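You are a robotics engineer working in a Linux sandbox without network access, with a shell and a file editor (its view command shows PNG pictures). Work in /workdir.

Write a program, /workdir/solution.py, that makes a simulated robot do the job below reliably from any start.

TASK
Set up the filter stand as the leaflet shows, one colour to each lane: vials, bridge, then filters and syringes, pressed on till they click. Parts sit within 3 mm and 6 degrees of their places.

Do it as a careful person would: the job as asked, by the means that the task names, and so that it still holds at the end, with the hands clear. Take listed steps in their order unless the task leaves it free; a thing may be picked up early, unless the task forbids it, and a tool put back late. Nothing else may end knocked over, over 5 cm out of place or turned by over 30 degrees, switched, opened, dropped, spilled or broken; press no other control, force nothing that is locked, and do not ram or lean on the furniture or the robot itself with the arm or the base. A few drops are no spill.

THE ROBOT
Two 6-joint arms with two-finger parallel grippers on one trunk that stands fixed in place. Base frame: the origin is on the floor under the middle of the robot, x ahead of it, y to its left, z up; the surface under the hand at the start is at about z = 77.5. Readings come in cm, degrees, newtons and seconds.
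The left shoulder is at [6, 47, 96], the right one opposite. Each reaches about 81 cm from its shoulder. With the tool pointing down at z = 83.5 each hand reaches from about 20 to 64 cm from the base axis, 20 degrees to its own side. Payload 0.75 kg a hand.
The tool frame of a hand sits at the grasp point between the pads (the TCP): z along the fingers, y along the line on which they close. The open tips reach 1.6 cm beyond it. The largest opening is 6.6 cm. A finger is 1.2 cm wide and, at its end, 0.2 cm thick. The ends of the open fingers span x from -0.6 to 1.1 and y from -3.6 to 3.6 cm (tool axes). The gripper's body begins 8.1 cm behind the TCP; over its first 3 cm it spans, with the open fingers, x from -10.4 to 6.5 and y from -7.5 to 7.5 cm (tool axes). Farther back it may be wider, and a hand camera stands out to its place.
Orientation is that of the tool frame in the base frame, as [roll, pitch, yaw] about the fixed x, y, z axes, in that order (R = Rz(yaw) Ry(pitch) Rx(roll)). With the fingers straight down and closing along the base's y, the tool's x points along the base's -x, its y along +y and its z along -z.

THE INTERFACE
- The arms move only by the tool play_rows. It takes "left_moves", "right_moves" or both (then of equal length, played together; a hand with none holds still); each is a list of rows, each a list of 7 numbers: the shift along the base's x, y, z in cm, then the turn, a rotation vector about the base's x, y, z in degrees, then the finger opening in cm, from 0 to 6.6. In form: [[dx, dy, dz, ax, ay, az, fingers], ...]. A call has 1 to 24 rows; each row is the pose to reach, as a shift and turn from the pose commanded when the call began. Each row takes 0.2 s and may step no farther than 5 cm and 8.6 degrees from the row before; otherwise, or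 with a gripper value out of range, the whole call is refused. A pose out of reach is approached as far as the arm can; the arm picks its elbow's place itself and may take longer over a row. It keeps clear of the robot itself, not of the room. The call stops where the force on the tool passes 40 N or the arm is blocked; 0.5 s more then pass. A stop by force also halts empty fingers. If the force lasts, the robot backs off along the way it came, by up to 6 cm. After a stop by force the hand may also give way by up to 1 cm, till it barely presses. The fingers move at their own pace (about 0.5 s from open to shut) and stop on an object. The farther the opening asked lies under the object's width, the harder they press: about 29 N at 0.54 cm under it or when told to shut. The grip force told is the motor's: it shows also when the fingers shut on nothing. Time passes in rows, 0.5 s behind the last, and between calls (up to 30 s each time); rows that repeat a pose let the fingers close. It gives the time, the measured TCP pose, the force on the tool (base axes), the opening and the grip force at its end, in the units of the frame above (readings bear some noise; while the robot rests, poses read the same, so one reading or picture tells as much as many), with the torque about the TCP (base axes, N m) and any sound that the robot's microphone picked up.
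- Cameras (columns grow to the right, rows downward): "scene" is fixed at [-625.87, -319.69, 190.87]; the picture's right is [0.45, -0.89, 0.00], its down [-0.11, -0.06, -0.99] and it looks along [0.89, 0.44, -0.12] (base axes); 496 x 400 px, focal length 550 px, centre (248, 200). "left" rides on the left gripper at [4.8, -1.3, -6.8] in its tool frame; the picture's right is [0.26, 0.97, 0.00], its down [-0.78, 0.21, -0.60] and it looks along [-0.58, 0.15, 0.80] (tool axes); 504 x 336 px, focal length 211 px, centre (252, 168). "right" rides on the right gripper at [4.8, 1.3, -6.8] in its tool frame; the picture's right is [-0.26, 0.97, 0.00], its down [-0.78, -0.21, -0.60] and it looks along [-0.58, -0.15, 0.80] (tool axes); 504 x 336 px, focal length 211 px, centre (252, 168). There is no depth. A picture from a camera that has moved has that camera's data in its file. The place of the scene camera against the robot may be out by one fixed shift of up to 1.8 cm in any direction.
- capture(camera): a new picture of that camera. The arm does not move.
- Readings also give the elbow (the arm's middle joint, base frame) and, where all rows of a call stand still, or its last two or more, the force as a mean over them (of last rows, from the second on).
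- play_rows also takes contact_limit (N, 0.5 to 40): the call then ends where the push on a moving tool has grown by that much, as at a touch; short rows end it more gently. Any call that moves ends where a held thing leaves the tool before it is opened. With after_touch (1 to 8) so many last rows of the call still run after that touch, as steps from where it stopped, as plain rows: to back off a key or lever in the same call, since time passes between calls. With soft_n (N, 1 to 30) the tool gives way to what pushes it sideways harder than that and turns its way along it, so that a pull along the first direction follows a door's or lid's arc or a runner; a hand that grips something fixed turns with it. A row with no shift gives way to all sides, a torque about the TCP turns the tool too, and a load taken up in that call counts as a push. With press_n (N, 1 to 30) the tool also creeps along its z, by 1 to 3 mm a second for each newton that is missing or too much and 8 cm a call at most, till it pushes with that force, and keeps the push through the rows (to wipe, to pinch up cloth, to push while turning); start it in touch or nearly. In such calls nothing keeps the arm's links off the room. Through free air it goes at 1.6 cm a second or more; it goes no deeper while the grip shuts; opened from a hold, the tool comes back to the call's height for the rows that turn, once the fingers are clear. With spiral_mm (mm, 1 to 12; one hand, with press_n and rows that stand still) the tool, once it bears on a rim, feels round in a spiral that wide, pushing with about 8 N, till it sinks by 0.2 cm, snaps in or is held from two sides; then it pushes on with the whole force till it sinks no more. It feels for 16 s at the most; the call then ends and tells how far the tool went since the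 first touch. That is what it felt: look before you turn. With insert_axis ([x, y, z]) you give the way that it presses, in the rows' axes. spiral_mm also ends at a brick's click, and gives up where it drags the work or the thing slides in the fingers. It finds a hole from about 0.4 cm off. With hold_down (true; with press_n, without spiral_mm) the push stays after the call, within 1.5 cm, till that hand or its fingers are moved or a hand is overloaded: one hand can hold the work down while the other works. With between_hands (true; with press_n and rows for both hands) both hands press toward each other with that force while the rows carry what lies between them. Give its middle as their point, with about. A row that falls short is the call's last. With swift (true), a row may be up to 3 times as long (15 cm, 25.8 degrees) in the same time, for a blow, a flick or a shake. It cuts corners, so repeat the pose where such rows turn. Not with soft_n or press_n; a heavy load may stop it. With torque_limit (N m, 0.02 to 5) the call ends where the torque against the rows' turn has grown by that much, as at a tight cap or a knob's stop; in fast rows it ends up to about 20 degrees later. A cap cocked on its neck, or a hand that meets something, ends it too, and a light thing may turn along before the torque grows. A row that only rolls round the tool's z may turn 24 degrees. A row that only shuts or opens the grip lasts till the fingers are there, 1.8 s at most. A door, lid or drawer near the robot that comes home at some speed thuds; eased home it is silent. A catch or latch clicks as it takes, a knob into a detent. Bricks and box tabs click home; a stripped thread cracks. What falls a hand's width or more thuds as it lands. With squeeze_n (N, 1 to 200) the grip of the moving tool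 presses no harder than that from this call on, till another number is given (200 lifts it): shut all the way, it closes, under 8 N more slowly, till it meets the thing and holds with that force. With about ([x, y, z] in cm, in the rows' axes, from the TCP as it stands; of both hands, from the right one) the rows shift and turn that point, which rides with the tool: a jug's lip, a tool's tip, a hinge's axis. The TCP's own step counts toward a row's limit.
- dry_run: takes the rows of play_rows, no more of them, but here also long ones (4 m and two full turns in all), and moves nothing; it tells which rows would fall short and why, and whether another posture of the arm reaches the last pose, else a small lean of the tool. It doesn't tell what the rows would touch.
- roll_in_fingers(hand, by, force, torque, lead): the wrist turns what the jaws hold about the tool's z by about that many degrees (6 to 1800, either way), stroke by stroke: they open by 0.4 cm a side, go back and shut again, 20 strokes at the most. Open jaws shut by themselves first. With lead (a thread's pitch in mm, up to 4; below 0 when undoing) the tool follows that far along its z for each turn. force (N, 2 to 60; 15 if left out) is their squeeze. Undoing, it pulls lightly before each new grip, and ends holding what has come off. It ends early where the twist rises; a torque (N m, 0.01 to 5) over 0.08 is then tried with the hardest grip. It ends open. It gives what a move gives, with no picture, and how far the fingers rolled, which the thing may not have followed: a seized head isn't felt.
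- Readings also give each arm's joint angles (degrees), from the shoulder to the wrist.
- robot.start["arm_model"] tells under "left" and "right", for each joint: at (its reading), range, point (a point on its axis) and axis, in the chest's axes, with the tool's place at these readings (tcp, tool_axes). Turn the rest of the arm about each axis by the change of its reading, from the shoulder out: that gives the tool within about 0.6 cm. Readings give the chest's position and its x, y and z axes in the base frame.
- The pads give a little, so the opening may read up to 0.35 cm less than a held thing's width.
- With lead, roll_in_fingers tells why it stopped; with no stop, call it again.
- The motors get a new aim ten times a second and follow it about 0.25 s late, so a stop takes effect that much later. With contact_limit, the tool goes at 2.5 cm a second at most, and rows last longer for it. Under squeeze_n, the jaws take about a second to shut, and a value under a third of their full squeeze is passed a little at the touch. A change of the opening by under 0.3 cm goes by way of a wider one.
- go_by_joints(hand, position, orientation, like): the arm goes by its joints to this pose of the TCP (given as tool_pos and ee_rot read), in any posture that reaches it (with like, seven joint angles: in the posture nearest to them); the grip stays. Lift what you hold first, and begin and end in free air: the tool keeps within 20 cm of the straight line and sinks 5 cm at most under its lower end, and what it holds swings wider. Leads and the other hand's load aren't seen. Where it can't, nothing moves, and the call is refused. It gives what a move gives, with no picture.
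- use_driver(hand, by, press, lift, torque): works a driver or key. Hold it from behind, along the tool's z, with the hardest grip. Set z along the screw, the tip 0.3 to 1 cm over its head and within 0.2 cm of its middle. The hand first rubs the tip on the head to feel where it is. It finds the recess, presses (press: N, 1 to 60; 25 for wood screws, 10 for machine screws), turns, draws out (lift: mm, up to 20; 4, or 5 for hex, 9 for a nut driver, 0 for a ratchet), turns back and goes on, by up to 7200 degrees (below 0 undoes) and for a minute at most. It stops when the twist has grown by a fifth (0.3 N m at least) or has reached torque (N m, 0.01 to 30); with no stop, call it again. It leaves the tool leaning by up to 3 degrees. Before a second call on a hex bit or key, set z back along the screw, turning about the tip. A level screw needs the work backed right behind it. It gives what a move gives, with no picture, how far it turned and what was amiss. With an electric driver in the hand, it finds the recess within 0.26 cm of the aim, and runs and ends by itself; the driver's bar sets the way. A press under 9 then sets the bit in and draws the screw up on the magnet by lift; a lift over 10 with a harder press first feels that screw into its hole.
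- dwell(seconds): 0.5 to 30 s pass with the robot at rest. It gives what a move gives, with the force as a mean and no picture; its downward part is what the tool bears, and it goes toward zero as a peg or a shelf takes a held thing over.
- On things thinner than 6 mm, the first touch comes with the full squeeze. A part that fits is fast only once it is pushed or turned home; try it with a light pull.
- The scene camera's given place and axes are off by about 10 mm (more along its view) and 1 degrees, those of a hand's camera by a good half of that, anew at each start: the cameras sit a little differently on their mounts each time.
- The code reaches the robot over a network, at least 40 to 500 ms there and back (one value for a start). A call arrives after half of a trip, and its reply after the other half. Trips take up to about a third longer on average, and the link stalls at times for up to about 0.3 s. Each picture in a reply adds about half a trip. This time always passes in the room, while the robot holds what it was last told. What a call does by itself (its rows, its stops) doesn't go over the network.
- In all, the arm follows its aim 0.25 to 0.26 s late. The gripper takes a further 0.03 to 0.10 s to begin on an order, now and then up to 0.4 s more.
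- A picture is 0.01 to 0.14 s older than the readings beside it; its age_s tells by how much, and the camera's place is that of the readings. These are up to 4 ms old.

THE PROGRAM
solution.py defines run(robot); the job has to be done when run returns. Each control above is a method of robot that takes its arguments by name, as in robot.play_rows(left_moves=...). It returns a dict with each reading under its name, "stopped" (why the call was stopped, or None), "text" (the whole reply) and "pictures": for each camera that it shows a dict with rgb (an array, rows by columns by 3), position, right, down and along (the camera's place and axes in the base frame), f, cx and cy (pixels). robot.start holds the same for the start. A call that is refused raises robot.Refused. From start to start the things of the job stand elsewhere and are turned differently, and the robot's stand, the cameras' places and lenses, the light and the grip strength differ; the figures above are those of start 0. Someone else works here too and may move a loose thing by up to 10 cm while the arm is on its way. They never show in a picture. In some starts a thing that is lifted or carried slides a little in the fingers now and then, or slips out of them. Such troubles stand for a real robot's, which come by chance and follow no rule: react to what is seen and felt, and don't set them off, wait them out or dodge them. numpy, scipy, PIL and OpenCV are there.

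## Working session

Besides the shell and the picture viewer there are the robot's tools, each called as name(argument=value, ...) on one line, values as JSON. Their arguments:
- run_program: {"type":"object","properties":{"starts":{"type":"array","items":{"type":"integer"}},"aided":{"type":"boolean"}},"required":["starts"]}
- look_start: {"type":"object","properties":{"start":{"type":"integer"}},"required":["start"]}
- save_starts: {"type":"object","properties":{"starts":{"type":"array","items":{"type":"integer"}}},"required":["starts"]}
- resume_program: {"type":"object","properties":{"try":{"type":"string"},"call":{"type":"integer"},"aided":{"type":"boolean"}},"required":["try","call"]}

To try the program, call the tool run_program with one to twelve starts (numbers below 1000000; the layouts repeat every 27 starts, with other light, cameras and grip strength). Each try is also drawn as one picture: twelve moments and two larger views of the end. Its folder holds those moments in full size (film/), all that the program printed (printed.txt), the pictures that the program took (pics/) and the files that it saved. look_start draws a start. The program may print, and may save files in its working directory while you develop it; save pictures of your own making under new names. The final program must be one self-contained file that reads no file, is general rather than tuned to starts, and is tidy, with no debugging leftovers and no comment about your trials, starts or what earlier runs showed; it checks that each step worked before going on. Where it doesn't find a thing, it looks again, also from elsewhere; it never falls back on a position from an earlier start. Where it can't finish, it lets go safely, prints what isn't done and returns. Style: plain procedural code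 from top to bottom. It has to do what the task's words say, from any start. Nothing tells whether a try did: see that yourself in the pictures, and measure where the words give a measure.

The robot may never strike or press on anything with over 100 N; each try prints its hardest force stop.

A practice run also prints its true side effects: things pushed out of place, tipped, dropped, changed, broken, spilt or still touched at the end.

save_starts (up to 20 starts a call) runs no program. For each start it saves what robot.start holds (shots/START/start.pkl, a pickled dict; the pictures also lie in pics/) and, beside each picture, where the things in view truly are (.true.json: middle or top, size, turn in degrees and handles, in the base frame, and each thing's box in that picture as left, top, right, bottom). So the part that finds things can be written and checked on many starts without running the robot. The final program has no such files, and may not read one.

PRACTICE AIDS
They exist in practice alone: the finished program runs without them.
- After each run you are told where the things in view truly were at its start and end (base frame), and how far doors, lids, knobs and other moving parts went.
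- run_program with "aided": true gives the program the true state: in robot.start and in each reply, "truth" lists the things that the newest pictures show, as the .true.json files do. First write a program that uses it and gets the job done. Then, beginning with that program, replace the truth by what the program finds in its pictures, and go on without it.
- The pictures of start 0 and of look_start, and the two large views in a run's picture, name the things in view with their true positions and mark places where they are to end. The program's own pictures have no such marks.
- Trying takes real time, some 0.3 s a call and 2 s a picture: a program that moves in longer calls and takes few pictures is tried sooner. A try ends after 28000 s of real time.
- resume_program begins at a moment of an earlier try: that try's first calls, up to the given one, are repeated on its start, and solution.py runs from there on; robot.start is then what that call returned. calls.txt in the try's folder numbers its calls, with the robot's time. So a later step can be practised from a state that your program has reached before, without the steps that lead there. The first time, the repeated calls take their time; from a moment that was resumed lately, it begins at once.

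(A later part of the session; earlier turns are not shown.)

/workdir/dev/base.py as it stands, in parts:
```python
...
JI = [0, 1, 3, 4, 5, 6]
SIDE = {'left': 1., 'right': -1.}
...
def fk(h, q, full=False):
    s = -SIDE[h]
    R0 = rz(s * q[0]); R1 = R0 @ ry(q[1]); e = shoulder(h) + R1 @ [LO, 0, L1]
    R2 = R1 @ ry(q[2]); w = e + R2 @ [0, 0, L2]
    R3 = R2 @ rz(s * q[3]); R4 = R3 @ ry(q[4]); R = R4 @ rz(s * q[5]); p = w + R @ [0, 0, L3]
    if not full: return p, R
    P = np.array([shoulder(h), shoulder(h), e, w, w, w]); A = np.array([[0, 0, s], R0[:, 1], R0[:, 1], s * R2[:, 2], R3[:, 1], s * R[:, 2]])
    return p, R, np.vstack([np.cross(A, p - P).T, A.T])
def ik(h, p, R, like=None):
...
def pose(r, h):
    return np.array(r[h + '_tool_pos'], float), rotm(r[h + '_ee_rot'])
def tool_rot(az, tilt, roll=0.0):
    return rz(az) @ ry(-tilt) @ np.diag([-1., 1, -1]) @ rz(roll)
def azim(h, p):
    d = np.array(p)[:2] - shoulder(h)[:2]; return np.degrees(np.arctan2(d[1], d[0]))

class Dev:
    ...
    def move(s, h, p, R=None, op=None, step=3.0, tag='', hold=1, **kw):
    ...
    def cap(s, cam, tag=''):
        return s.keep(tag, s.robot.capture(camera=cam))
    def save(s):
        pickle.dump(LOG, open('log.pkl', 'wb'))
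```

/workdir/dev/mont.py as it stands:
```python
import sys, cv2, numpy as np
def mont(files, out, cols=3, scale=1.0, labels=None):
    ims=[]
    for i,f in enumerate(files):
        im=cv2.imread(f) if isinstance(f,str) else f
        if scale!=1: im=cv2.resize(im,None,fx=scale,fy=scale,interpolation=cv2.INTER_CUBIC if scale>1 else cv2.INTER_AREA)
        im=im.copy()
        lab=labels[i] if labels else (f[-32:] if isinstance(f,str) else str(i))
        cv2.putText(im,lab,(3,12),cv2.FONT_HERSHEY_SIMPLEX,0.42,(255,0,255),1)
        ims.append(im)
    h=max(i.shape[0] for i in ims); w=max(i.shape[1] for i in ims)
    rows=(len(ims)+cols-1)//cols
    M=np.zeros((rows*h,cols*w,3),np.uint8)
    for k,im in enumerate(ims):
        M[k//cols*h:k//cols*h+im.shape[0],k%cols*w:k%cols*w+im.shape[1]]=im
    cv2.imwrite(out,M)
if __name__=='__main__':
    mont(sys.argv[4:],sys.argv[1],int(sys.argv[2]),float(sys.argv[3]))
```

View /workdir/view/a.png

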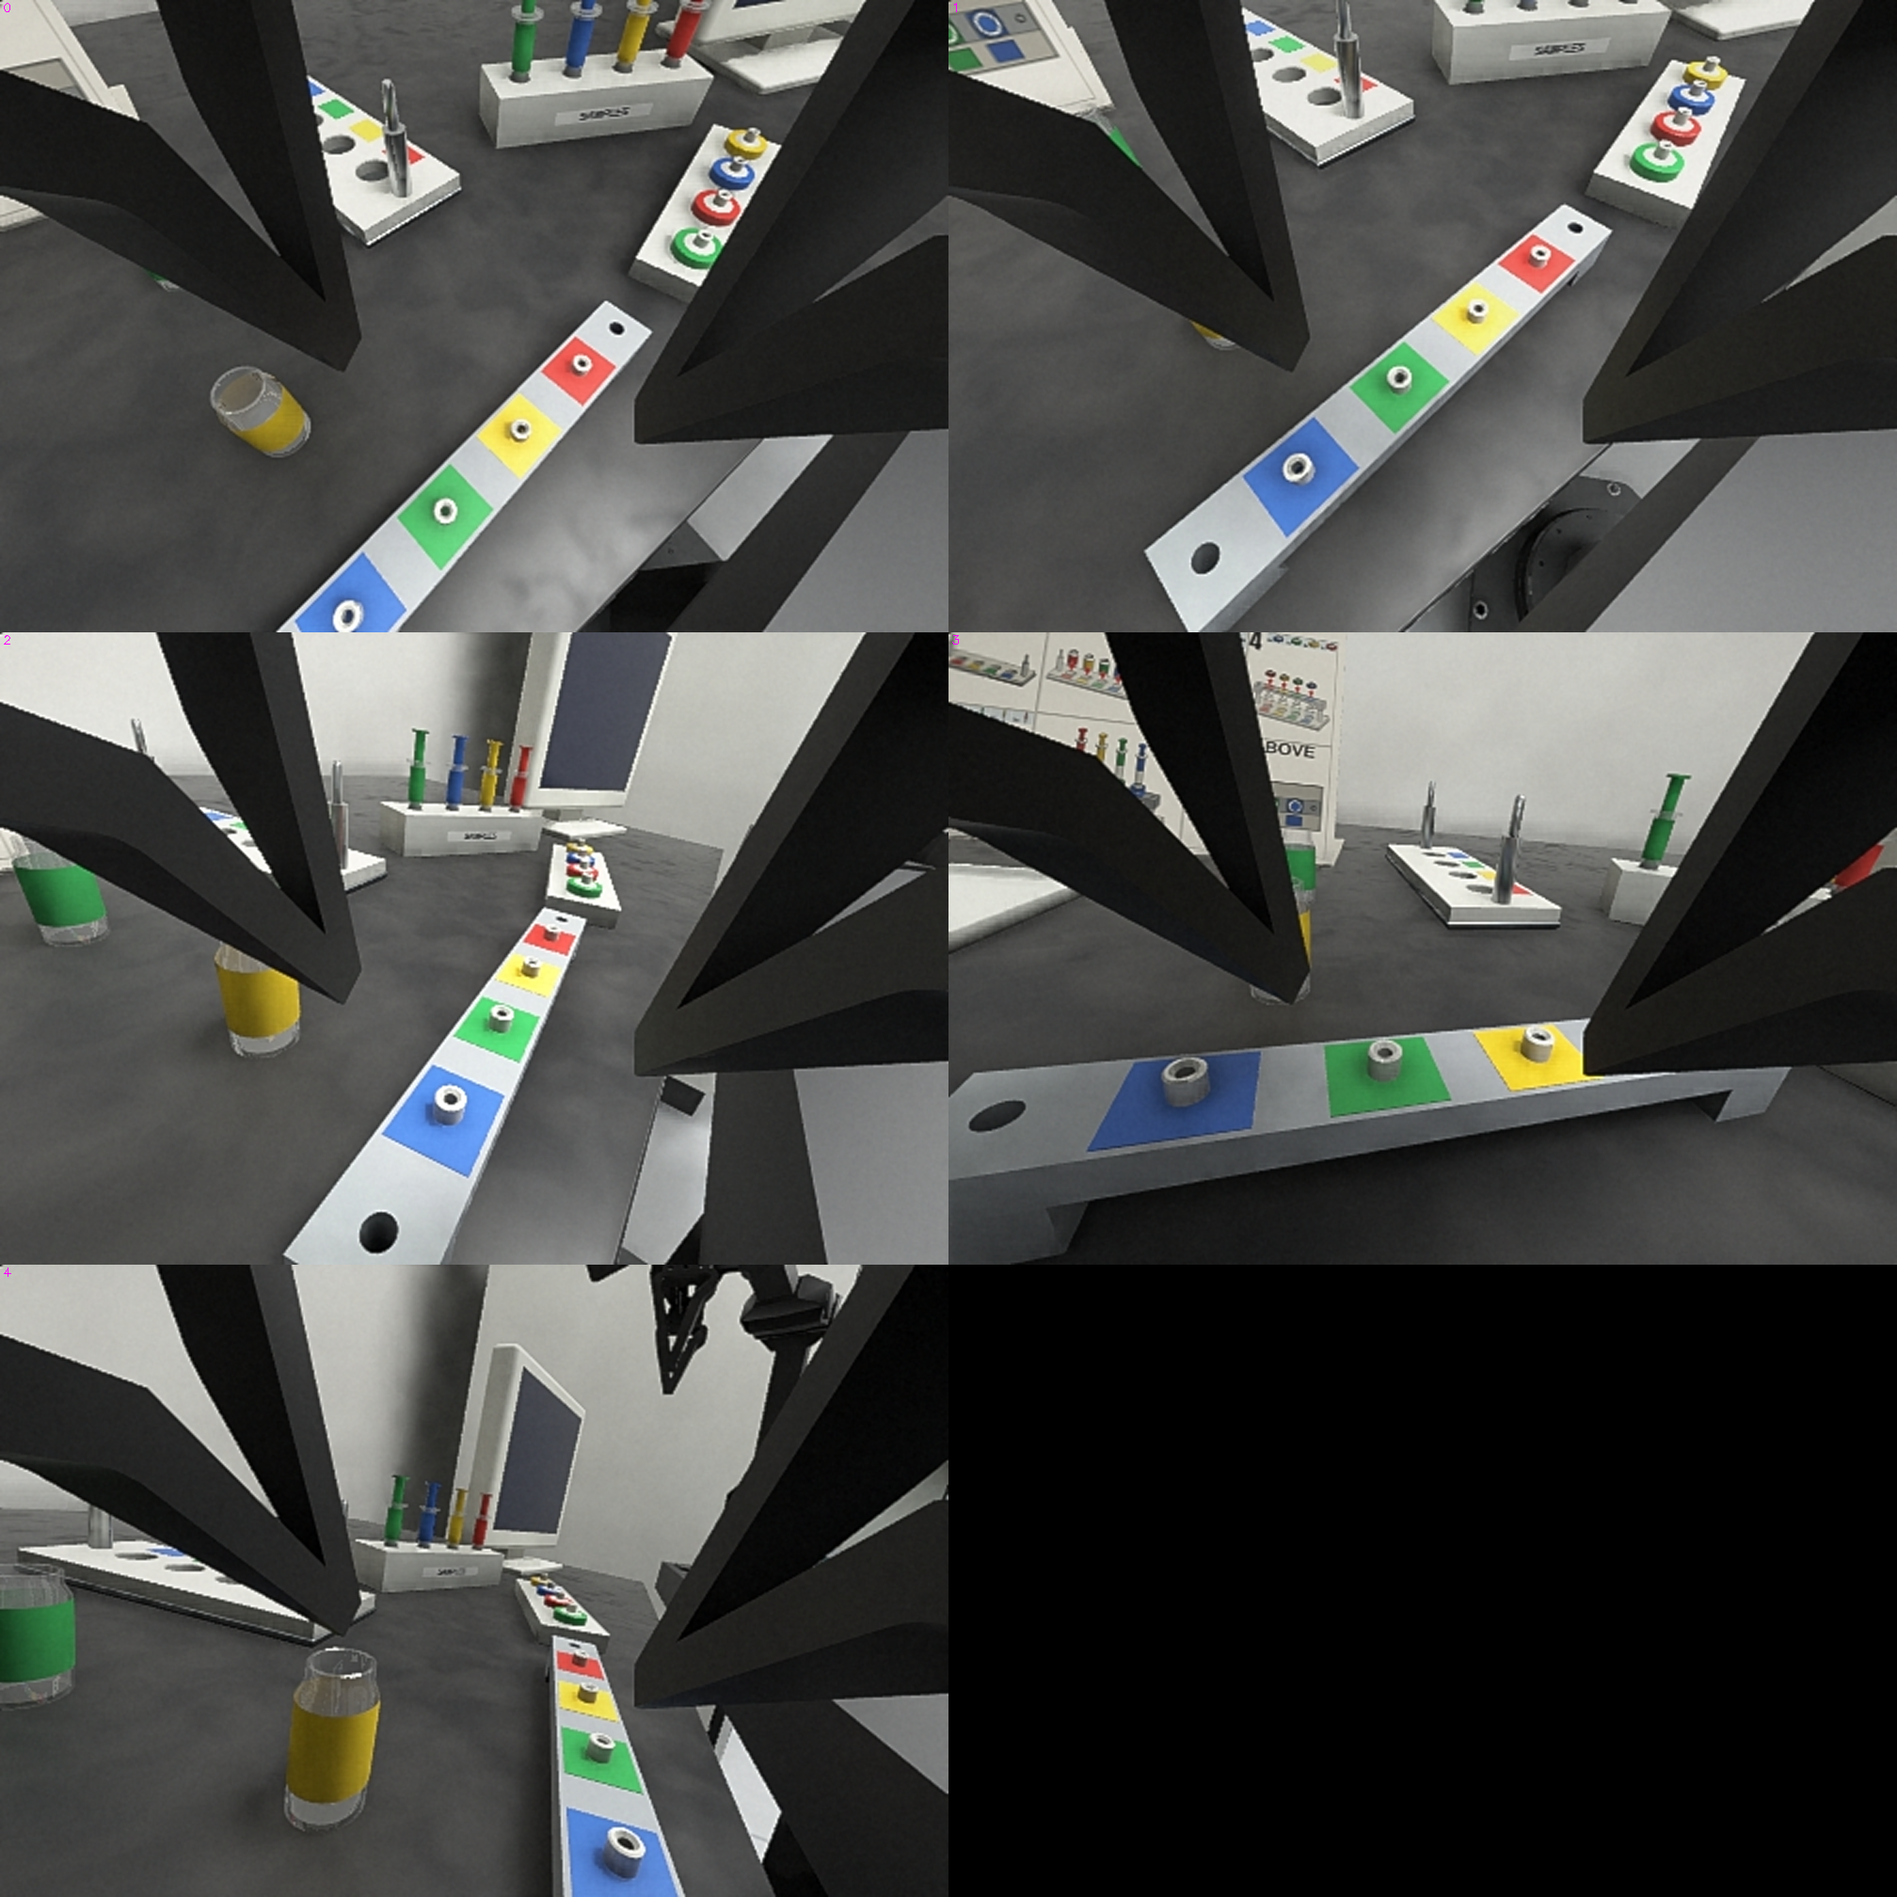

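View /workdir/view/b.png

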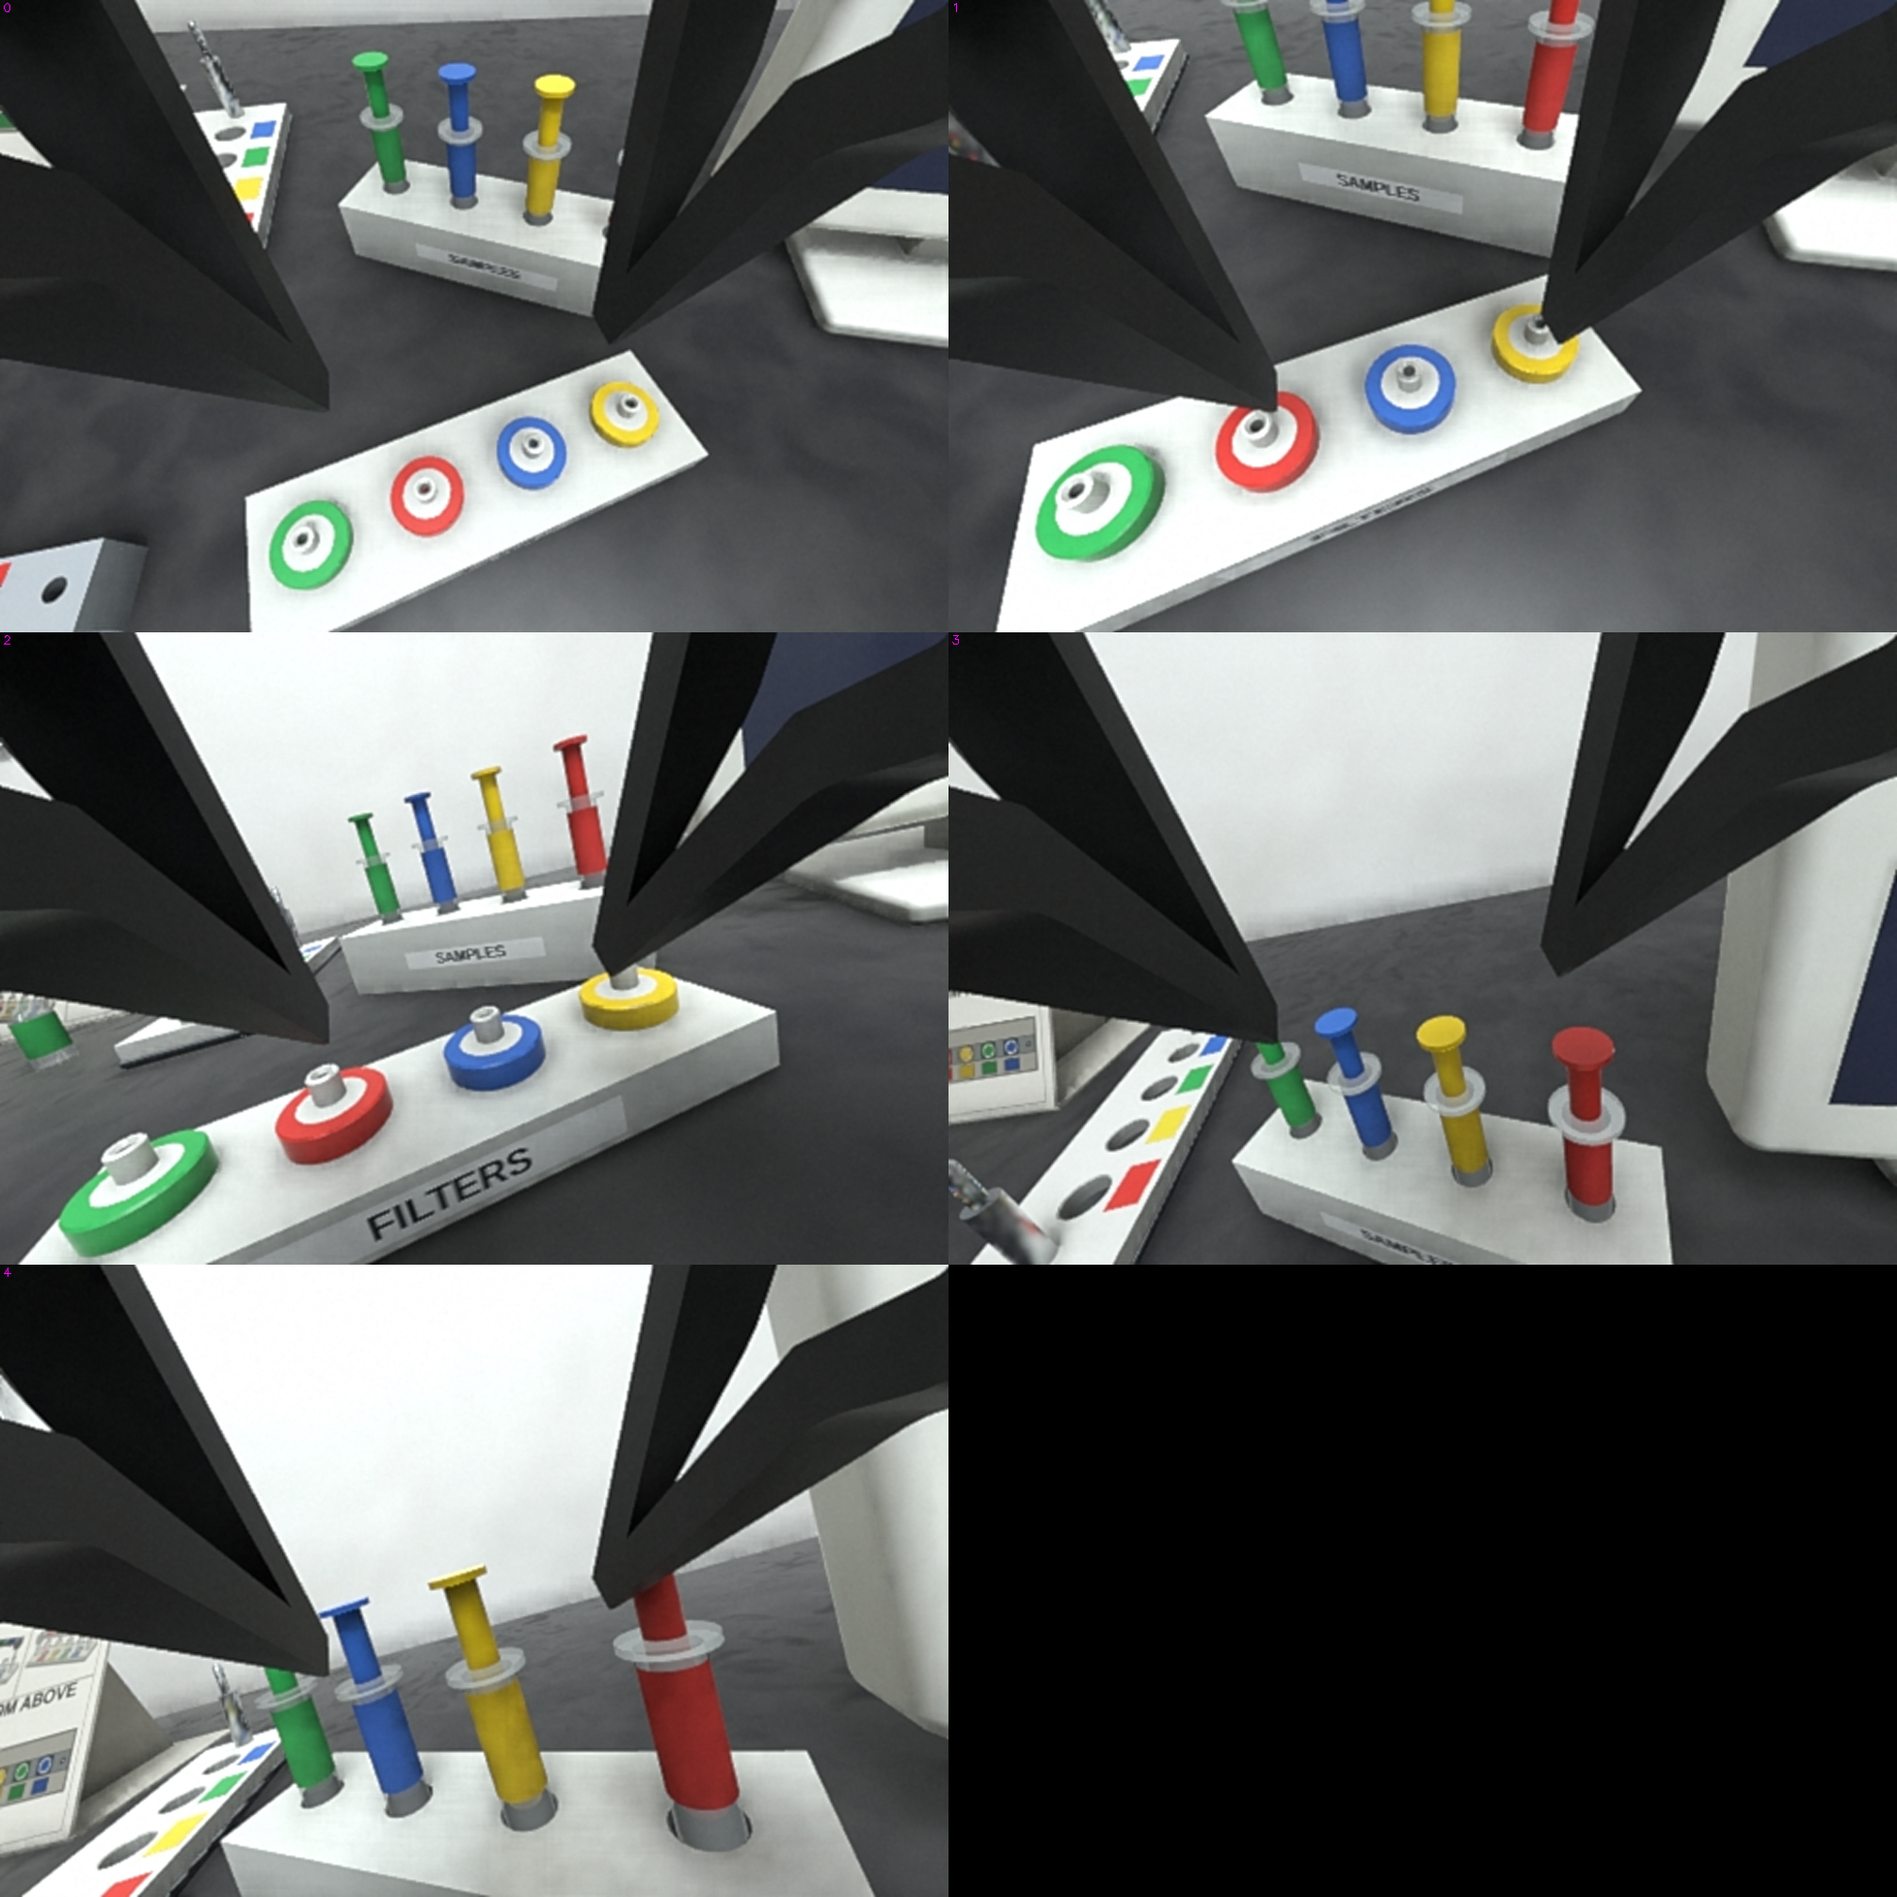

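```bash
cd /workdir; python3 -c "import matplotlib; print(matplotlib.__version__)"; python3 -c "import mujoco" ; python3 -m pip list 2>/dev/null; which gcc cc; python3 - <<'E'
import sys,pickle; sys.path.insert(0,'/workdir/dev')
from base import *
L=pickle.load(open('/workdir/runs/005_start0/log.pkl','rb'))
h='left'
prev=None
for tag,r in L:
    if tag in('sweep','go','dwell'):
        qc=ik(h,*r['cmd'][h]); q=np.array(r[h+'_joint angles'])[JI]
        p,R=pose(r,h); _,_,J=fk(h,q,True)
        tau=J.T@np.r_[np.array(r[h+'_wrist_force'])/100,r[h+'_wrist_torque']]
        print('%5.1f'%r['time_s'],qc,q-qc,'| dp',p-r['cmd'][h][0],'tau',tau)
E
```

```text
  2.4 [41.55 24.11 74.68  0.   46.21 -0.  ] [-0.15 -0.21  0.22  1.4   0.89 -1.2 ] | dp [-0.36  0.12 -0.13] tau [ 0.15  0.62  3.71 -0.02  2.65  0.  ]
  3.2 [41.8  24.36 74.43  0.25 46.46  0.25] [-0.5  -0.16  0.37  1.55  0.54 -1.45] | dp [-0.18  0.24 -0.15] tau [-0.11  0.51  3.68 -0.11  2.69 -0.03]
  3.9 [42.05 24.61 74.18  0.5  46.71  0.5 ] [-0.55 -0.31  0.52  1.5   0.29 -1.6 ] | dp [-0.09  0.35 -0.13] tau [ 0.29  0.78  3.94 -0.05  2.49 -0.07]
  4.7 [42.3  24.86 73.93  0.75 46.96  0.75] [-0.5  -0.26  0.47  1.25  0.24 -1.45] | dp [-0.04  0.32 -0.14] tau [-0.11  1.45  4.02 -0.1   2.37 -0.02]
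  5.5 [42.55 25.11 73.68  1.   47.21  1.  ] [-0.65 -0.21  0.62  1.5   0.19 -1.5 ] | dp [-0.03  0.35 -0.2 ] tau [-0.05  0.61  3.72 -0.12  2.39 -0.05]
  6.3 [42.8  25.36 73.43  1.25 47.46  1.25] [-0.5  -0.26  0.67  1.35 -0.06 -1.35] | dp [-0.05  0.34 -0.17] tau [-0.03  0.48  3.52 -0.09  2.3  -0.03]
  7.1 [43.05 25.61 73.18  1.5  47.71  1.5 ] [-0.45 -0.41  0.82  1.1  -0.21 -1.2 ] | dp [-0.06  0.3  -0.04] tau [-0.17  0.1   2.09 -0.09  1.5  -0.02]
  7.8 [43.3  25.86 72.93  1.75 47.96  1.75] [-0.6  -0.46  0.97  1.45 -0.36 -1.35] | dp [-0.01  0.4  -0.08] tau [ 0.17  1.03  3.87 -0.11  2.35 -0.09]
  8.7 [43.55 26.11 72.68  2.   48.21  2.  ] [-0.45 -0.31  0.42  1.    0.29 -1.  ] | dp [-0.04  0.28  0.  ] tau [ 0.19  0.98  3.49 -0.06  2.19 -0.03]
  9.5 [43.8  26.36 72.43  2.25 48.46  2.25] [-0.4  -0.36  0.57  0.85  0.04 -0.95] | dp [-0.04  0.31  0.03] tau [-0.34  0.51  2.85 -0.21  1.93 -0.07]
 10.3 [44.05 26.61 72.18  2.5  48.71  2.5 ] [-0.45 -0.31  0.72  1.1  -0.21 -1.  ] | dp [-0.    0.29 -0.17] tau [-0.26  1.15  4.18 -0.25  2.58 -0.08]
 11.1 [44.3  26.86 71.93  2.75 48.96  2.75] [-0.4  -0.46  0.87  0.85 -0.46 -0.85] | dp [-0.03  0.32 -0.06] tau [ 0.08  0.45  2.81 -0.04  1.84 -0.02]
 11.8 [44.55 27.11 71.68  3.   49.21  3.  ] [-0.55 -0.21  0.62  1.3   0.09 -1.3 ] | dp [-0.01  0.36 -0.2 ] tau [ 0.27  0.98  4.12 -0.11  2.6  -0.05]
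 12.7 [44.3  26.86 71.93  2.75 48.96  2.75] [-0.3   0.04  0.37  1.65  0.04 -1.15] | dp [-0.17  0.05 -0.31] tau [-0.02 -1.   -0.41  0.03  0.08  0.  ]
 13.5 [44.05 26.61 72.18  2.5  48.71  2.5 ] [-0.15  0.29  0.12  1.3   0.39 -0.9 ] | dp [-0.23 -0.01 -0.46] tau [0.14 0.07 0.44 0.08 0.2  0.06]
 14.3 [43.8  26.36 72.43  2.25 48.46  2.25] [-0.2   0.54 -0.13  1.45  0.34 -0.95] | dp [-0.16 -0.11 -0.53] tau [ 0.66 -1.17 -2.24  0.28 -1.11  0.05]
 15.1 [43.55 26.11 72.68  2.   48.21  2.  ] [-0.25  0.79 -0.28  1.6   0.49 -1.2 ] | dp [-0.11 -0.08 -0.7 ] tau [-0.26 -1.53 -3.    0.06 -1.61  0.07]
 15.8 [43.3  25.86 72.93  1.75 47.96  1.75] [-0.3   1.04 -0.43  1.75  0.74 -1.35] | dp [-0.09 -0.11 -0.81] tau [ 0.11 -0.46 -1.68  0.14 -1.03  0.05]
 16.6 [43.05 25.61 73.18  1.5  47.71  1.5 ] [-0.25  1.29 -0.08  1.6   0.09 -1.3 ] | dp [-0.04 -0.15 -1.24] tau [ 0.41 -0.81 -2.91  0.21 -1.71  0.03]
 17.5 [42.8  25.36 73.43  1.25 47.46  1.25] [-0.3   1.44 -0.13  1.85  0.34 -1.45] | dp [-0.08 -0.11 -1.5 ] tau [-0.1   0.44 -2.04  0.02 -1.6   0.03]
 18.4 [42.55 25.11 73.68  1.   47.21  1.  ] [-0.25  1.69  0.12  1.7  -0.01 -1.4 ] | dp [-0.12 -0.19 -1.82] tau [ 0.24  0.04 -3.47  0.19 -2.4   0.08]
 19.2 [42.3  24.86 73.93  0.75 46.96  0.75] [-0.3   1.94  0.07  1.75  0.14 -1.45] | dp [-0.08 -0.12 -2.06] tau [-0.06  0.78 -2.03  0.07 -1.71  0.03]
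 20.0 [42.05 24.61 74.18  0.5  46.71  0.5 ] [-0.25  2.19 -0.18  1.8   0.49 -1.5 ] | dp [-0.11 -0.15 -2.19] tau [ 0.5   2.31  0.01  0.17 -0.87  0.05]
 20.8 [41.8  24.36 74.43  0.25 46.46  0.25] [-0.3   2.14 -0.33  2.05  0.64 -1.65] | dp [-0.09 -0.21 -2.08] tau [ 0.11  0.17 -3.72  0.13 -2.6   0.05]
 21.5 [41.55 24.11 74.68  0.   46.21 -0.  ] [-0.25  1.89  0.12  1.7   0.09 -1.6 ] | dp [-0.14 -0.16 -2.04] tau [-0.67  0.17 -3.86 -0.04 -2.7   0.06]
 22.3 [41.3  23.86 74.93 -0.25 45.96 -0.25] [-0.1   2.04 -0.03  1.35  0.34 -1.15] | dp [-0.1  -0.14 -2.13] tau [ 0.13  1.54 -1.06  0.11 -1.33  0.03]
 23.1 [41.05 23.61 75.18 -0.5  45.71 -0.5 ] [-0.15  1.89 -0.08  1.6   0.39 -1.3 ] | dp [-0.1  -0.16 -1.92] tau [-0.08  0.79 -3.54 -0.01 -2.63  0.04]
 23.9 [40.8  23.36 75.43 -0.75 45.46 -0.75] [-0.2   2.04 -0.23  1.75  0.64 -1.35] | dp [-0.1  -0.21 -2.04] tau [ 0.04  1.28 -2.18  0.09 -1.97  0.07]
 24.8 [40.55 23.11 75.68 -1.   45.21 -1.  ] [-0.35  1.99 -0.28  1.9   0.59 -1.7 ] | dp [ 0.01 -0.12 -1.95] tau [-0.09  0.05 -3.27  0.05 -2.26  0.03]
 25.5 [40.3  22.86 75.93 -1.25 44.96 -1.25] [-0.3   1.94 -0.03  1.95  0.24 -1.75] | dp [-0.06 -0.13 -2.01] tau [-0.4   0.55 -3.5  -0.11 -2.49  0.  ]
 26.3 [40.05 22.61 76.18 -1.5  44.71 -1.5 ] [-0.45  1.99 -0.18  2.2   0.49 -2.  ] | dp [ 0.03 -0.08 -2.04] tau [ 0.22  1.36 -1.84  0.12 -1.87  0.06]
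 27.1 [39.8  22.36 76.43 -1.75 44.46 -1.75] [-0.3   1.84  0.07  1.85  0.24 -1.65] | dp [-0.06 -0.17 -1.98] tau [ 0.26  0.43 -3.58  0.14 -2.48  0.07]
 27.9 [39.55 22.11 76.68 -2.   44.21 -2.  ] [-0.35  2.09 -0.18  2.2   0.39 -1.8 ] | dp [-0.03 -0.19 -2.06] tau [ 0.38  0.94 -2.39  0.15 -2.01  0.05]
 28.7 [39.3  21.86 76.93 -2.25 43.96 -2.25] [-0.3   1.94 -0.33  1.85  0.64 -1.65] | dp [-0.05 -0.17 -1.93] tau [-0.32  0.36 -3.65  0.01 -2.51  0.07]
 29.4 [39.05 21.61 77.18 -2.5  43.71 -2.5 ] [-0.55  1.89 -0.08  2.2   0.49 -2.1 ] | dp [ 0.03 -0.05 -1.91] tau [-0.13  0.55 -3.75 -0.07 -2.64 -0.01]
 30.2 [38.8  21.36 77.43 -2.75 43.46 -2.75] [-0.5   2.04 -0.23  2.45  0.54 -2.15] | dp [-0.01 -0.13 -2.05] tau [ 0.33  0.43 -3.1   0.15 -2.23  0.06]
 31.0 [38.55 21.11 77.68 -3.   43.21 -3.  ] [-0.25  1.99 -0.38  1.7   0.79 -1.4 ] | dp [ 0.   -0.14 -1.93] tau [ 0.31  0.63 -2.97  0.05 -2.17 -0.02]
 31.8 [38.8  21.36 77.43 -2.75 43.46 -2.75] [-0.5   1.74 -0.13  1.45  0.54 -1.65] | dp [ 0.15  0.13 -1.8 ] tau [ 0.07  2.54  0.81 -0.05 -0.31 -0.05]
 32.6 [39.05 21.61 77.18 -2.5  43.71 -2.5 ] [-0.65  1.49  0.12  1.5   0.49 -1.7 ] | dp [ 0.12  0.23 -1.71] tau [-0.15  2.37  1.18 -0.13  0.01 -0.09]
 33.3 [39.3  21.86 76.93 -2.25 43.96 -2.25] [-0.6   1.24  0.27  1.45  0.24 -1.65] | dp [ 0.05  0.26 -1.55] tau [-0.51  2.41  1.69 -0.17  0.42 -0.05]
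 34.1 [39.55 22.11 76.68 -2.   44.21 -2.  ] [-0.55  0.99  0.52  1.4  -0.01 -1.5 ] | dp [ 0.08  0.26 -1.39] tau [-0.61  0.15 -1.11 -0.29 -0.64 -0.11]
 34.9 [39.8  22.36 76.43 -1.75 44.46 -1.75] [-0.4   0.74  0.47  1.15  0.14 -1.35] | dp [-0.02  0.23 -1.15] tau [-0.17  2.05  2.95 -0.06  1.31 -0.02]
 35.7 [40.05 22.61 76.18 -1.5  44.71 -1.5 ] [-0.55  0.49  0.42  1.6   0.29 -1.6 ] | dp [-0.    0.28 -0.83] tau [-0.29  1.81  3.15 -0.13  1.53 -0.06]
 36.5 [40.3  22.86 75.93 -1.25 44.96 -1.25] [-0.5   0.24  0.47  1.35  0.24 -1.35] | dp [-0.02  0.29 -0.59] tau [-0.51  1.97  3.79 -0.07  1.95  0.02]
 37.3 [40.55 23.11 75.68 -1.   45.21 -1.  ] [-0.65 -0.01  0.52  1.4   0.29 -1.5 ] | dp [-0.03  0.38 -0.43] tau [-0.2   0.88  3.37 -0.15  2.   -0.07]
 38.0 [40.8  23.36 75.43 -0.75 45.46 -0.75] [-0.5  -0.26  0.67  1.35  0.04 -1.35] | dp [-0.05  0.32 -0.22] tau [-0.69  1.64  4.18 -0.29  2.35 -0.08]
 38.8 [41.05 23.61 75.18 -0.5  45.71 -0.5 ] [-0.45 -0.51  0.82  1.1  -0.01 -1.1 ] | dp [-0.12  0.34 -0.05] tau [-0.14  0.7   3.32 -0.09  2.04 -0.06]
 39.6 [41.3  23.86 74.93 -0.25 45.96 -0.25] [-0.5  -0.66  0.97  1.25 -0.16 -1.35] | dp [-0.17  0.37 -0.02] tau [-0.41  1.51  4.1  -0.14  2.33 -0.01]
 40.4 [41.55 24.11 74.68  0.   46.21 -0.  ] [-0.35 -0.61  1.12  1.   -0.41 -1.2 ] | dp [-0.14  0.31 -0.06] tau [-0.11  0.84  3.73 -0.1   2.32 -0.05]
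 41.5 [41.55 24.11 74.68  0.   46.21 -0.  ] [-0.35 -0.61  1.02  1.1  -0.31 -1.2 ] | dp [-0.17  0.29 -0.05] tau [ 0.    1.04  3.93 -0.12  2.36 -0.08]
 43.1 [41.55 24.11 74.68  0.   46.21 -0.  ] [-0.35 -0.61  0.92  1.2  -0.31 -1.2 ] | dp [-0.16  0.26 -0.03] tau [ 0.03  0.84  3.49 -0.1   2.1  -0.06]
 45.6 [41.55 24.11 74.68  0.   46.21 -0.  ] [-0.35 -0.51  0.82  1.2  -0.31 -1.2 ] | dp [-0.14  0.25 -0.02] tau [-0.35  0.93  2.74 -0.17  1.58 -0.04]
 50.2 [41.55 24.11 74.68  0.   46.21 -0.  ] [-0.35 -0.51  0.72  1.2  -0.21 -1.2 ] | dp [-0.14  0.21 -0.02] tau [ 0.17 -0.27  1.69 -0.06  1.26 -0.08]
 58.8 [41.55 24.11 74.68  0.   46.21 -0.  ] [-0.35 -0.31  0.62  1.2  -0.21 -1.2 ] | dp [-0.12  0.15 -0.07] tau [ 0.37  0.06  1.15  0.01  0.79 -0.06]
 75.4 [41.55 24.11 74.68  0.   46.21 -0.  ] [-0.35 -0.21  0.62  1.2  -0.21 -1.2 ] | dp [-0.11  0.12 -0.19] tau [-0.05 -0.56  0.25 -0.01  0.33 -0.01]Traceback (most recent call last):
  File "<string>", line 1, in <module>
    import matplotlib; print(matplotlib.__version__)
    ^^^^^^^^^^^^^^^^^
ModuleNotFoundError: No module named 'matplotlib'
which: no gcc in (/usr/local/sbin:/usr/local/bin:/usr/sbin:/usr/bin:/sbin:/bin)
which: no cc in (/usr/local/sbin:/usr/local/bin:/usr/sbin:/usr/bin:/sbin:/bin)
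```

```bash
cd /workdir; cat > dev/e3.py <<'E'
def run(robot):
    d = Dev(robot)
    rng = np.random.default_rng(1)
    try:
        T = {t['name']: t for t in robot.start['truth']['things']} if isinstance(robot.start['truth'], dict) else {t['name']: t for t in robot.start['truth']}
        S = np.array(T['filter stand']['centre']); S[2] = 80
        for h, o in (('left', 'right'), ('right', 'left')):
            d.move(o, [26, 40 * SIDE[o], 108], tool_rot(-30 * SIDE[o], 0), tag='park')
            n = 0
            while n < 16:
                az = azim(h, S) + rng.uniform(-35, 35); tilt = rng.uniform(-10, 28); dist = rng.uniform(14, 26)
                R = tool_rot(az, tilt, rng.uniform(-8, 8))
                look = R @ np.array([0.3 - 0.58, 0, 1.0]); look /= np.linalg.norm(look)
                P = S + [-4, 0, 0] + rng.uniform(-4, 4, 3) * [1, 1, 0] - look * dist - R @ [4.8, 0, -6.8]
                P[2] = max(P[2], 93)
                q = ik(h, P, R)
                if q is None or q[2] < 25 or q[2] > 150 or abs(q[3]) > 70: continue
                n += 1
                d.move(h, P + [0, 0, 2 * (-1) ** n], R, tag='v', hold=0)
                d.move(h, P, R, tag='v'); d.cap(h, 'cal')
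            d.move(h, [35, 20 * SIDE[h], 105], tool_rot(-45 * SIDE[h], 50), tag='wall', op=6.6)
            d.move(h, [35, 20 * SIDE[h], 105], tool_rot(0, 60), tag='wall', op=6.6)
            for op in (6.6, 5, 3.3, 1.6, 0):
                d.move(h, [35, 20 * SIDE[h], 105], op=op, tag='wall', hold=3); d.cap(h, 'fingers')
            d.op[h] = 6.6
        # gripper seen by the other hand
        d.move('left', [36, 22, 112], tool_rot(-90, 54), tag='obs')
        for roll in (0, 45, 90, 135, 90, 0, -45, -90):
            d.move('right', [36, -6, 103], tool_rot(90, 0, roll), tag='show'); d.cap('left', 'grip')
    finally:
        d.save()
E
cat dev/base.py dev/e3.py > solution.py
```

```text
(no output)
```

run_program(starts=[1,5], aided=true)

```text
start 1: the program ran to its end; ended at 172 s after 139 calls; force stops 0; side effects: none; picture: runs/006_start1/film.png
truly, at the start (base frame, cm): filter stand middle [52.9, -1.4, 82.5], turned -89.0 degrees; port bridge middle [40.9, -3.4, 79.3], turned 91.0 degrees; collecting vial middle [65.3, -8.8, 80.3], turned 138.0 degrees; collecting vial middle [37.9, 39.5, 80.3], turned 170.0 degrees; collecting vial middle [63.8, 10.1, 80.3], turned -159.0 degrees; collecting vial middle [34.5, 2.4, 80.3], turned 142.0 degrees; disc filter middle [42.2, -28.1, 79.9], turned -109.0 degrees; sample syringe middle [53.7, -37.3, 84.4], turned -117.0 degrees; disc filter middle [38.9, -37.9, 79.9], turned -109.0 degrees; sample syringe middle [56.1, -32.6, 84.4], turned -117.0 degrees; disc filter middle [43.8, -23.2, 79.9], turned -109.0 degrees; sample syringe middle [60.8, -23.4, 84.4], turned -117.0 degrees; disc filter middle [40.5, -33.0, 79.9], turned -109.0 degrees; sample syringe middle [58.5,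 -28.0, 84.4], turned -117.0 degrees; filter block middle [41.4, -30.6, 78.5], turned -109.0 degrees; vial tray middle [49.0, 27.0, 78.1], turned -90.0 degrees
truly, at the end (base frame, cm): filter stand middle [52.9, -1.4, 82.5], turned -89.0 degrees; port bridge middle [40.9, -3.4, 79.3], turned 91.0 degrees; collecting vial middle [65.3, -8.8, 80.3], turned 138.0 degrees; collecting vial middle [37.9, 39.5, 80.3], turned 170.0 degrees; collecting vial middle [63.8, 10.1, 80.3], turned -159.0 degrees; collecting vial middle [34.5, 2.4, 80.3], turned 142.0 degrees; disc filter middle [42.2, -28.1, 79.9], turned -109.0 degrees; sample syringe middle [53.7, -37.3, 84.4], turned -117.0 degrees; disc filter middle [38.9, -37.9, 79.9], turned -109.0 degrees; sample syringe middle [56.1, -32.6, 84.4], turned -117.0 degrees; disc filter middle [43.8, -23.2, 79.9], turned -109.0 degrees; sample syringe middle [60.8, -23.4, 84.4], turned -117.0 degrees; disc filter middle [40.5, -33.0, 79.9], turned -109.0 degrees; sample syringe middle [58.5, -28.0, 84.4], turned -117.0 degrees; filter block middle [41.4, -30.6, 78.5], turned -109.0 degrees; vial tray middle [49.0, 27.0, 78.1], turned -90.0 degrees
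.3 err [-0.26 -0.23 -0.35] [ 0.35  0.45 -0.17] F [-16.1, -14.6, -3.9] q [43.6 53.8 25.9 -1.6 90.1  9.4]
v t 122.5 err [-0.26 -0.24 -1.22] [-0.24  1.14  0.01] F [12.2, 11.9, 3.9] q [43.5 53.4 32.  -1.5 85.3  9.3]
v t 124.3 err [ 0.08 -0.25 -0.02] [ 0.83  0.63 -0.42] F [2.5, 1.4, 2.4] q [46.7 53.1 33.9  2.2 86.3 -6.5]
v t 125.4 err [-0.04 -0.21 -0.25] [0.13 1.03 0.06] F [-16.2, -17.6, -4.9] q [46.8 55.4 26.1  2.  92.6 -6.5]
v t 127.0 err [-0.15 -0.39 -1.19] [-0.45  1.52  0.38] F [-10.5, -10.0, -3.3] q [47.4 55.7 23.6 -1.1 92.   6.8]
v t 128.2 err [-0.14 -0.36 -2.12] [-0.91  1.91  0.36] F [16.7, 17.9, 1.9] q [47.5 54.8 30.9 -1.1 86.2  6.9]
wall t 131.4 err [ 0.03  0.08 -0.47] [-0.34  1.36  0.64] F [6.6, 7.0, 3.1] q [ 41.  -18.8 125.5   9.5  24.9 -11.2]
wall t 133.8 err [-0.23 -0.23  0.02] [-0.45 -0.11  0.72] F [-2.4, -10.3, -3.0] q [ 66.7  -8.8 121.5 -67.6  59.   99.4]
wall t 135.3 err [-0.22 -0.2   0.06] [-0.4  -0.1   0.71] F [-1.1, -8.4, -1.7] q [ 66.7  -8.8 121.4 -67.7  59.   99.4]
wall t 137.5 err [-0.28 -0.15  0.13] [-0.15 -0.2   0.74] F [-2.2, -8.3, -2.4] q [ 66.9  -8.8 121.3 -67.7  59.1  99.6]
wall t 139.9 err [-0.26 -0.14  0.15] [-0.15 -0.1   0.74] F [-2.5, -5.9, -1.5] q [ 66.8  -8.8 121.2 -67.6  59.1  99.5]
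wall t 142.1 err [-0.22 -0.1   0.22] [ 0.1  -0.4   0.67] F [0.4, -2.8, 1.7] q [ 66.9  -8.8 121.2 -67.9  59.1  99.9]
wall t 144.3 err [-0.22 -0.09  0.22] [ 0.05 -0.4   0.59] F [-1.4, -4.3, -0.6] q [ 66.9  -8.7 121.2 -67.9  59.1  99.9]
obs t 147.8 err [-0.08  0.38  0.25] [ 0.08  1.47 -0.22] F [-10.5, 2.7, -5.4] q [ 15.6  -8.3 103.1  53.9  75.6 -83.6]
show t 151.6 err [-0.15 -0.09  0.  ] [ 0.   1.3 -0.4] F [-11.6, -16.0, -8.2] q [ 53.5  33.   47.3   1.  100.5 -35.9]
show t 154.2 err [-0.05  0.03 -0.63] [-0.07  1.2   0.29] F [-2.9, -2.1, -3.2] q [53.5 33.2 48.1  0.9 99.5  8.3]
show t 156.7 err [ 0.    0.03 -1.06] [-0.6  0.6  0.3] F [6.0, 7.1, 2.4] q [53.8 33.2 49.   0.1 98.6 53.4]
show t 159.3 err [ 0.   -0.11 -0.55] [-1.2  -0.07 -0.01] F [-8.0, -11.4, -6.7] q [54.  33.2 48.  -0.7 99.7 98.8]
show t 162.1 err [-0.02  0.08 -0.81] [-0.5  0.4 -0.1] F [8.0, 10.7, 4.6] q [53.9 33.2 48.6  0.1 98.9 53.9]
show t 165.9 err [-0.17 -0.06 -0.07] [-0.09  1.5  -0.5 ] F [-1.0, 0.4, 1.9] q [ 53.5  33.2  47.1   1.2 100.6 -35.9]
show t 168.7 err [-0.19 -0.14  0.03] [-0.77  1.91 -0.19] F [-12.6, -16.6, -8.2] q [ 53.5  34.   45.6   1.1 102.2 -81.2]
show t 171.6 err [-0.03 -0.19 -0.06] [-1.6   1.3  -0.28] F [-8.6, -11.5, -4.8] q [  53.7   34.5   44.8    0.1  102.8 -126.1]

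start 5: the program ran to its end; ended at 138 s after 139 calls; force stops 0; side effects: none; picture: runs/006_start5/film.png
truly, at the start (base frame, cm): filter stand middle [45.5, -2.0, 82.5], turned -97.0 degrees; port bridge middle [32.3, -7.4, 79.3], turned -90.0 degrees; collecting vial middle [52.8, 30.3, 80.3], turned -63.0 degrees; collecting vial middle [34.7, 14.3, 80.3], turned -115.0 degrees; disc filter middle [37.8, -32.5, 79.9], turned -127.0 degrees; sample syringe middle [52.3, -45.8, 84.4], turned -97.0 degrees; disc filter middle [31.6, -40.9, 79.9], turned -127.0 degrees; sample syringe middle [52.9, -40.7, 84.4], turned -97.0 degrees; disc filter middle [40.9, -28.4, 79.9], turned -127.0 degrees; sample syringe middle [54.3, -30.4, 84.4], turned -97.0 degrees; disc filter middle [34.7, -36.7, 79.9], turned -127.0 degrees; sample syringe middle [53.6, -35.5, 84.4], turned -97.0 degrees; filter block middle [36.2, -34.6, 78.5], turned -127.0 degrees; vial tray middle [44.0, 22.0, 78.1], turned -90.0 degrees; syringe block middle [53.3, -38.1, 79.9], turned -97.0 degrees
truly, at the end (base frame, cm): filter stand middle [45.5, -2.0, 82.5], turned -97.0 degrees; port bridge middle [32.3, -7.4, 79.3], turned -90.0 degrees; collecting vial middle [34.7, 14.3, 80.3], turned -115.0 degrees; disc filter middle [37.8, -32.5, 79.9], turned -127.0 degrees; sample syringe middle [52.3, -45.8, 84.4], turned -97.0 degrees; disc filter middle [31.6, -40.9, 79.9], turned -127.0 degrees; sample syringe middle [52.9, -40.7, 84.4], turned -97.0 degrees; disc filter middle [40.9, -28.4, 79.9], turned -127.0 degrees; sample syringe middle [54.3, -30.4, 84.4], turned -97.0 degrees; disc filter middle [34.7, -36.7, 79.9], turned -127.0 degrees; sample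 syringe middle [53.6, -35.5, 84.4], turned -97.0 degrees; vial tray middle [44.0, 22.0, 78.1], turned -90.0 degrees; filter block middle [36.2, -34.6, 78.5], turned -127.0 degrees; syringe block middle [53.3, -38.1, 79.9], turned -97.0 degrees
26 -0.2 ] [ 0.19  0.67 -0.3 ] F [-12.3, -12.0, -2.3] q [ 47.7  38.9  53.    3.4  83.2 -20.3]
v t 96.2 err [-0.22 -0.17  0.13] [ 0.23  0.76 -0.09] F [1.3, 3.1, 5.5] q [ 47.7  39.6  54.9   3.4  80.6 -20.7]
v t 97.6 err [-0.21 -0.19 -1.41] [-1.38  2.    0.2 ] F [7.8, 8.8, -1.8] q [ 46.4  20.7  93.1  10.2  55.8 -41.7]
v t 98.6 err [-0.48 -0.45 -1.72] [-1.32  2.48  0.52] F [-0.2, 0.4, -6.8] q [ 46.2  19.1  92.2  10.5  58.6 -41.9]
v t 100.1 err [ 0.01 -0.28 -1.31] [-0.97  1.59  0.56] F [8.2, 9.9, -1.3] q [ 50.2  12.9 100.7   6.8  42.7  -9.1]
v t 101.1 err [-0.01 -0.33 -0.12] [0.23 0.51 0.28] F [3.3, 3.2, 3.2] q [ 50.3  12.8 103.1   7.   38.8  -9.2]
wall t 103.2 err [-0.13  0.26 -0.49] [-0.69  1.15  0.78] F [5.9, 8.2, 2.4] q [ 41.8 -18.7 125.4   7.6  24.9  -9.4]
wall t 105.4 err [-0.16 -0.38  0.06] [-0.2  -0.2   0.55] F [-1.6, -8.5, -2.7] q [ 66.5  -9.  121.7 -67.8  58.9  99.7]
wall t 106.8 err [-0.14 -0.35  0.07] [-0.25 -0.2   0.37] F [-0.9, -8.1, -1.9] q [ 66.6  -8.8 121.5 -67.8  59.1  99.8]
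wall t 108.5 err [-0.22 -0.25  0.08] [ 0.1  -0.3   0.37] F [-1.2, -4.8, 0.4] q [ 66.7  -8.8 121.5 -67.9  59.1 100.2]
wall t 110.2 err [-0.24 -0.24  0.07] [ 0.1  -0.2   0.37] F [-1.4, -7.8, -2.4] q [ 66.7  -8.8 121.4 -67.7  59.1 100.1]
wall t 112.0 err [-0.22 -0.26  0.09] [ 0.  -0.3  0.3] F [-1.5, -6.4, -0.1] q [ 66.8  -8.7 121.4 -67.8  59.3 100.1]
wall t 113.7 err [-0.23 -0.22  0.09] [-0.2  -0.2   0.45] F [-1.9, -2.2, 0.2] q [ 66.8  -8.7 121.3 -67.7  59.2  99.7]
obs t 116.8 err [-0.25  0.33  0.68] [ 0.18  1.65 -0.56] F [-8.6, 3.5, -3.3] q [ 15.8  -8.4 102.4  53.7  76.3 -82.9]
show t 120.4 err [ 0.07 -0.3  -0.09] [ 0.   1.1 -0.5] F [-10.5, -13.9, -6.0] q [ 53.2  32.7  48.    0.8 100.  -36.2]
show t 122.5 err [ 0.   -0.18 -0.31] [-0.07  0.64  0.1 ] F [-1.1, -1.8, -0.8] q [53.5 32.7 48.4  0.5 99.4  8.4]
show t 124.8 err [ 0.02 -0.05 -0.55] [-0.4  0.  -0.1] F [4.4, 3.7, 3.2] q [53.9 32.7 48.9 -0.2 98.8 53.9]
show t 127.3 err [-0.06 -0.19 -0.32] [-0.99 -0.14  0.1 ] F [-8.5, -12.0, -7.4] q [54.  32.7 48.3 -0.7 99.7 98.7]
show t 129.6 err [-0.11  0.01 -0.77] [-0.4  0.2 -0.2] F [4.7, 7.7, 4.7] q [54.  32.7 49.3 -0.1 98.5 54.1]
show t 133.1 err [-0.19 -0.11 -0.12] [-0.1  1.1 -0.4] F [-10.1, -12.4, -5.2] q [ 53.6  32.8  48.    0.8 100.  -35.9]
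show t 135.3 err [-0.12 -0.24 -0.13] [-0.84  1.42 -0.29] F [-4.9, -7.7, -1.9] q [ 53.5  33.5  46.7   0.6 101.3 -81.1]
show t 137.5 err [-0.04 -0.2  -0.1 ] [-1.39  1.11 -0.59] F [-10.9, -15.3, -7.1] q [  53.7   34.1   45.6    0.1  102.1 -125.8]
```

```bash
cd /workdir; cat > dev/logs.py <<'E'
import sys,pickle,cv2,numpy as np
sys.path.insert(0,'/workdir/dev')
from mont import mont
def load(run): return pickle.load(open(f'/workdir/runs/{run}/log.pkl','rb'))
def pics(L,tag=None):
    out=[]
    for t,r in L:
        if (tag is None or t==tag) and 'left_tool_pos' not in r:
            for h,p in r.get('pictures',{}).items(): out.append((h,p,r))
    return out
def up(p): return cv2.rotate(cv2.cvtColor(np.asarray(p['rgb']),cv2.COLOR_RGB2BGR),cv2.ROTATE_180)
E
python3 - <<'E'
import sys; sys.path.insert(0,'/workdir/dev')
from logs import *
L=load('006_start1')
P=pics(L,'cal')
mont([up(p) for h,p,r in P[:20]],'/workdir/view/a.png',4,1)
P=pics(L,'grip')
mont([up(p) for h,p,r in P]+[up(p) for h,p,r in pics(L,'fingers')],'/workdir/view/b.png',4,1)
print(type(L[0][1]['truth']))
E
```

```text
<class 'list'>
```

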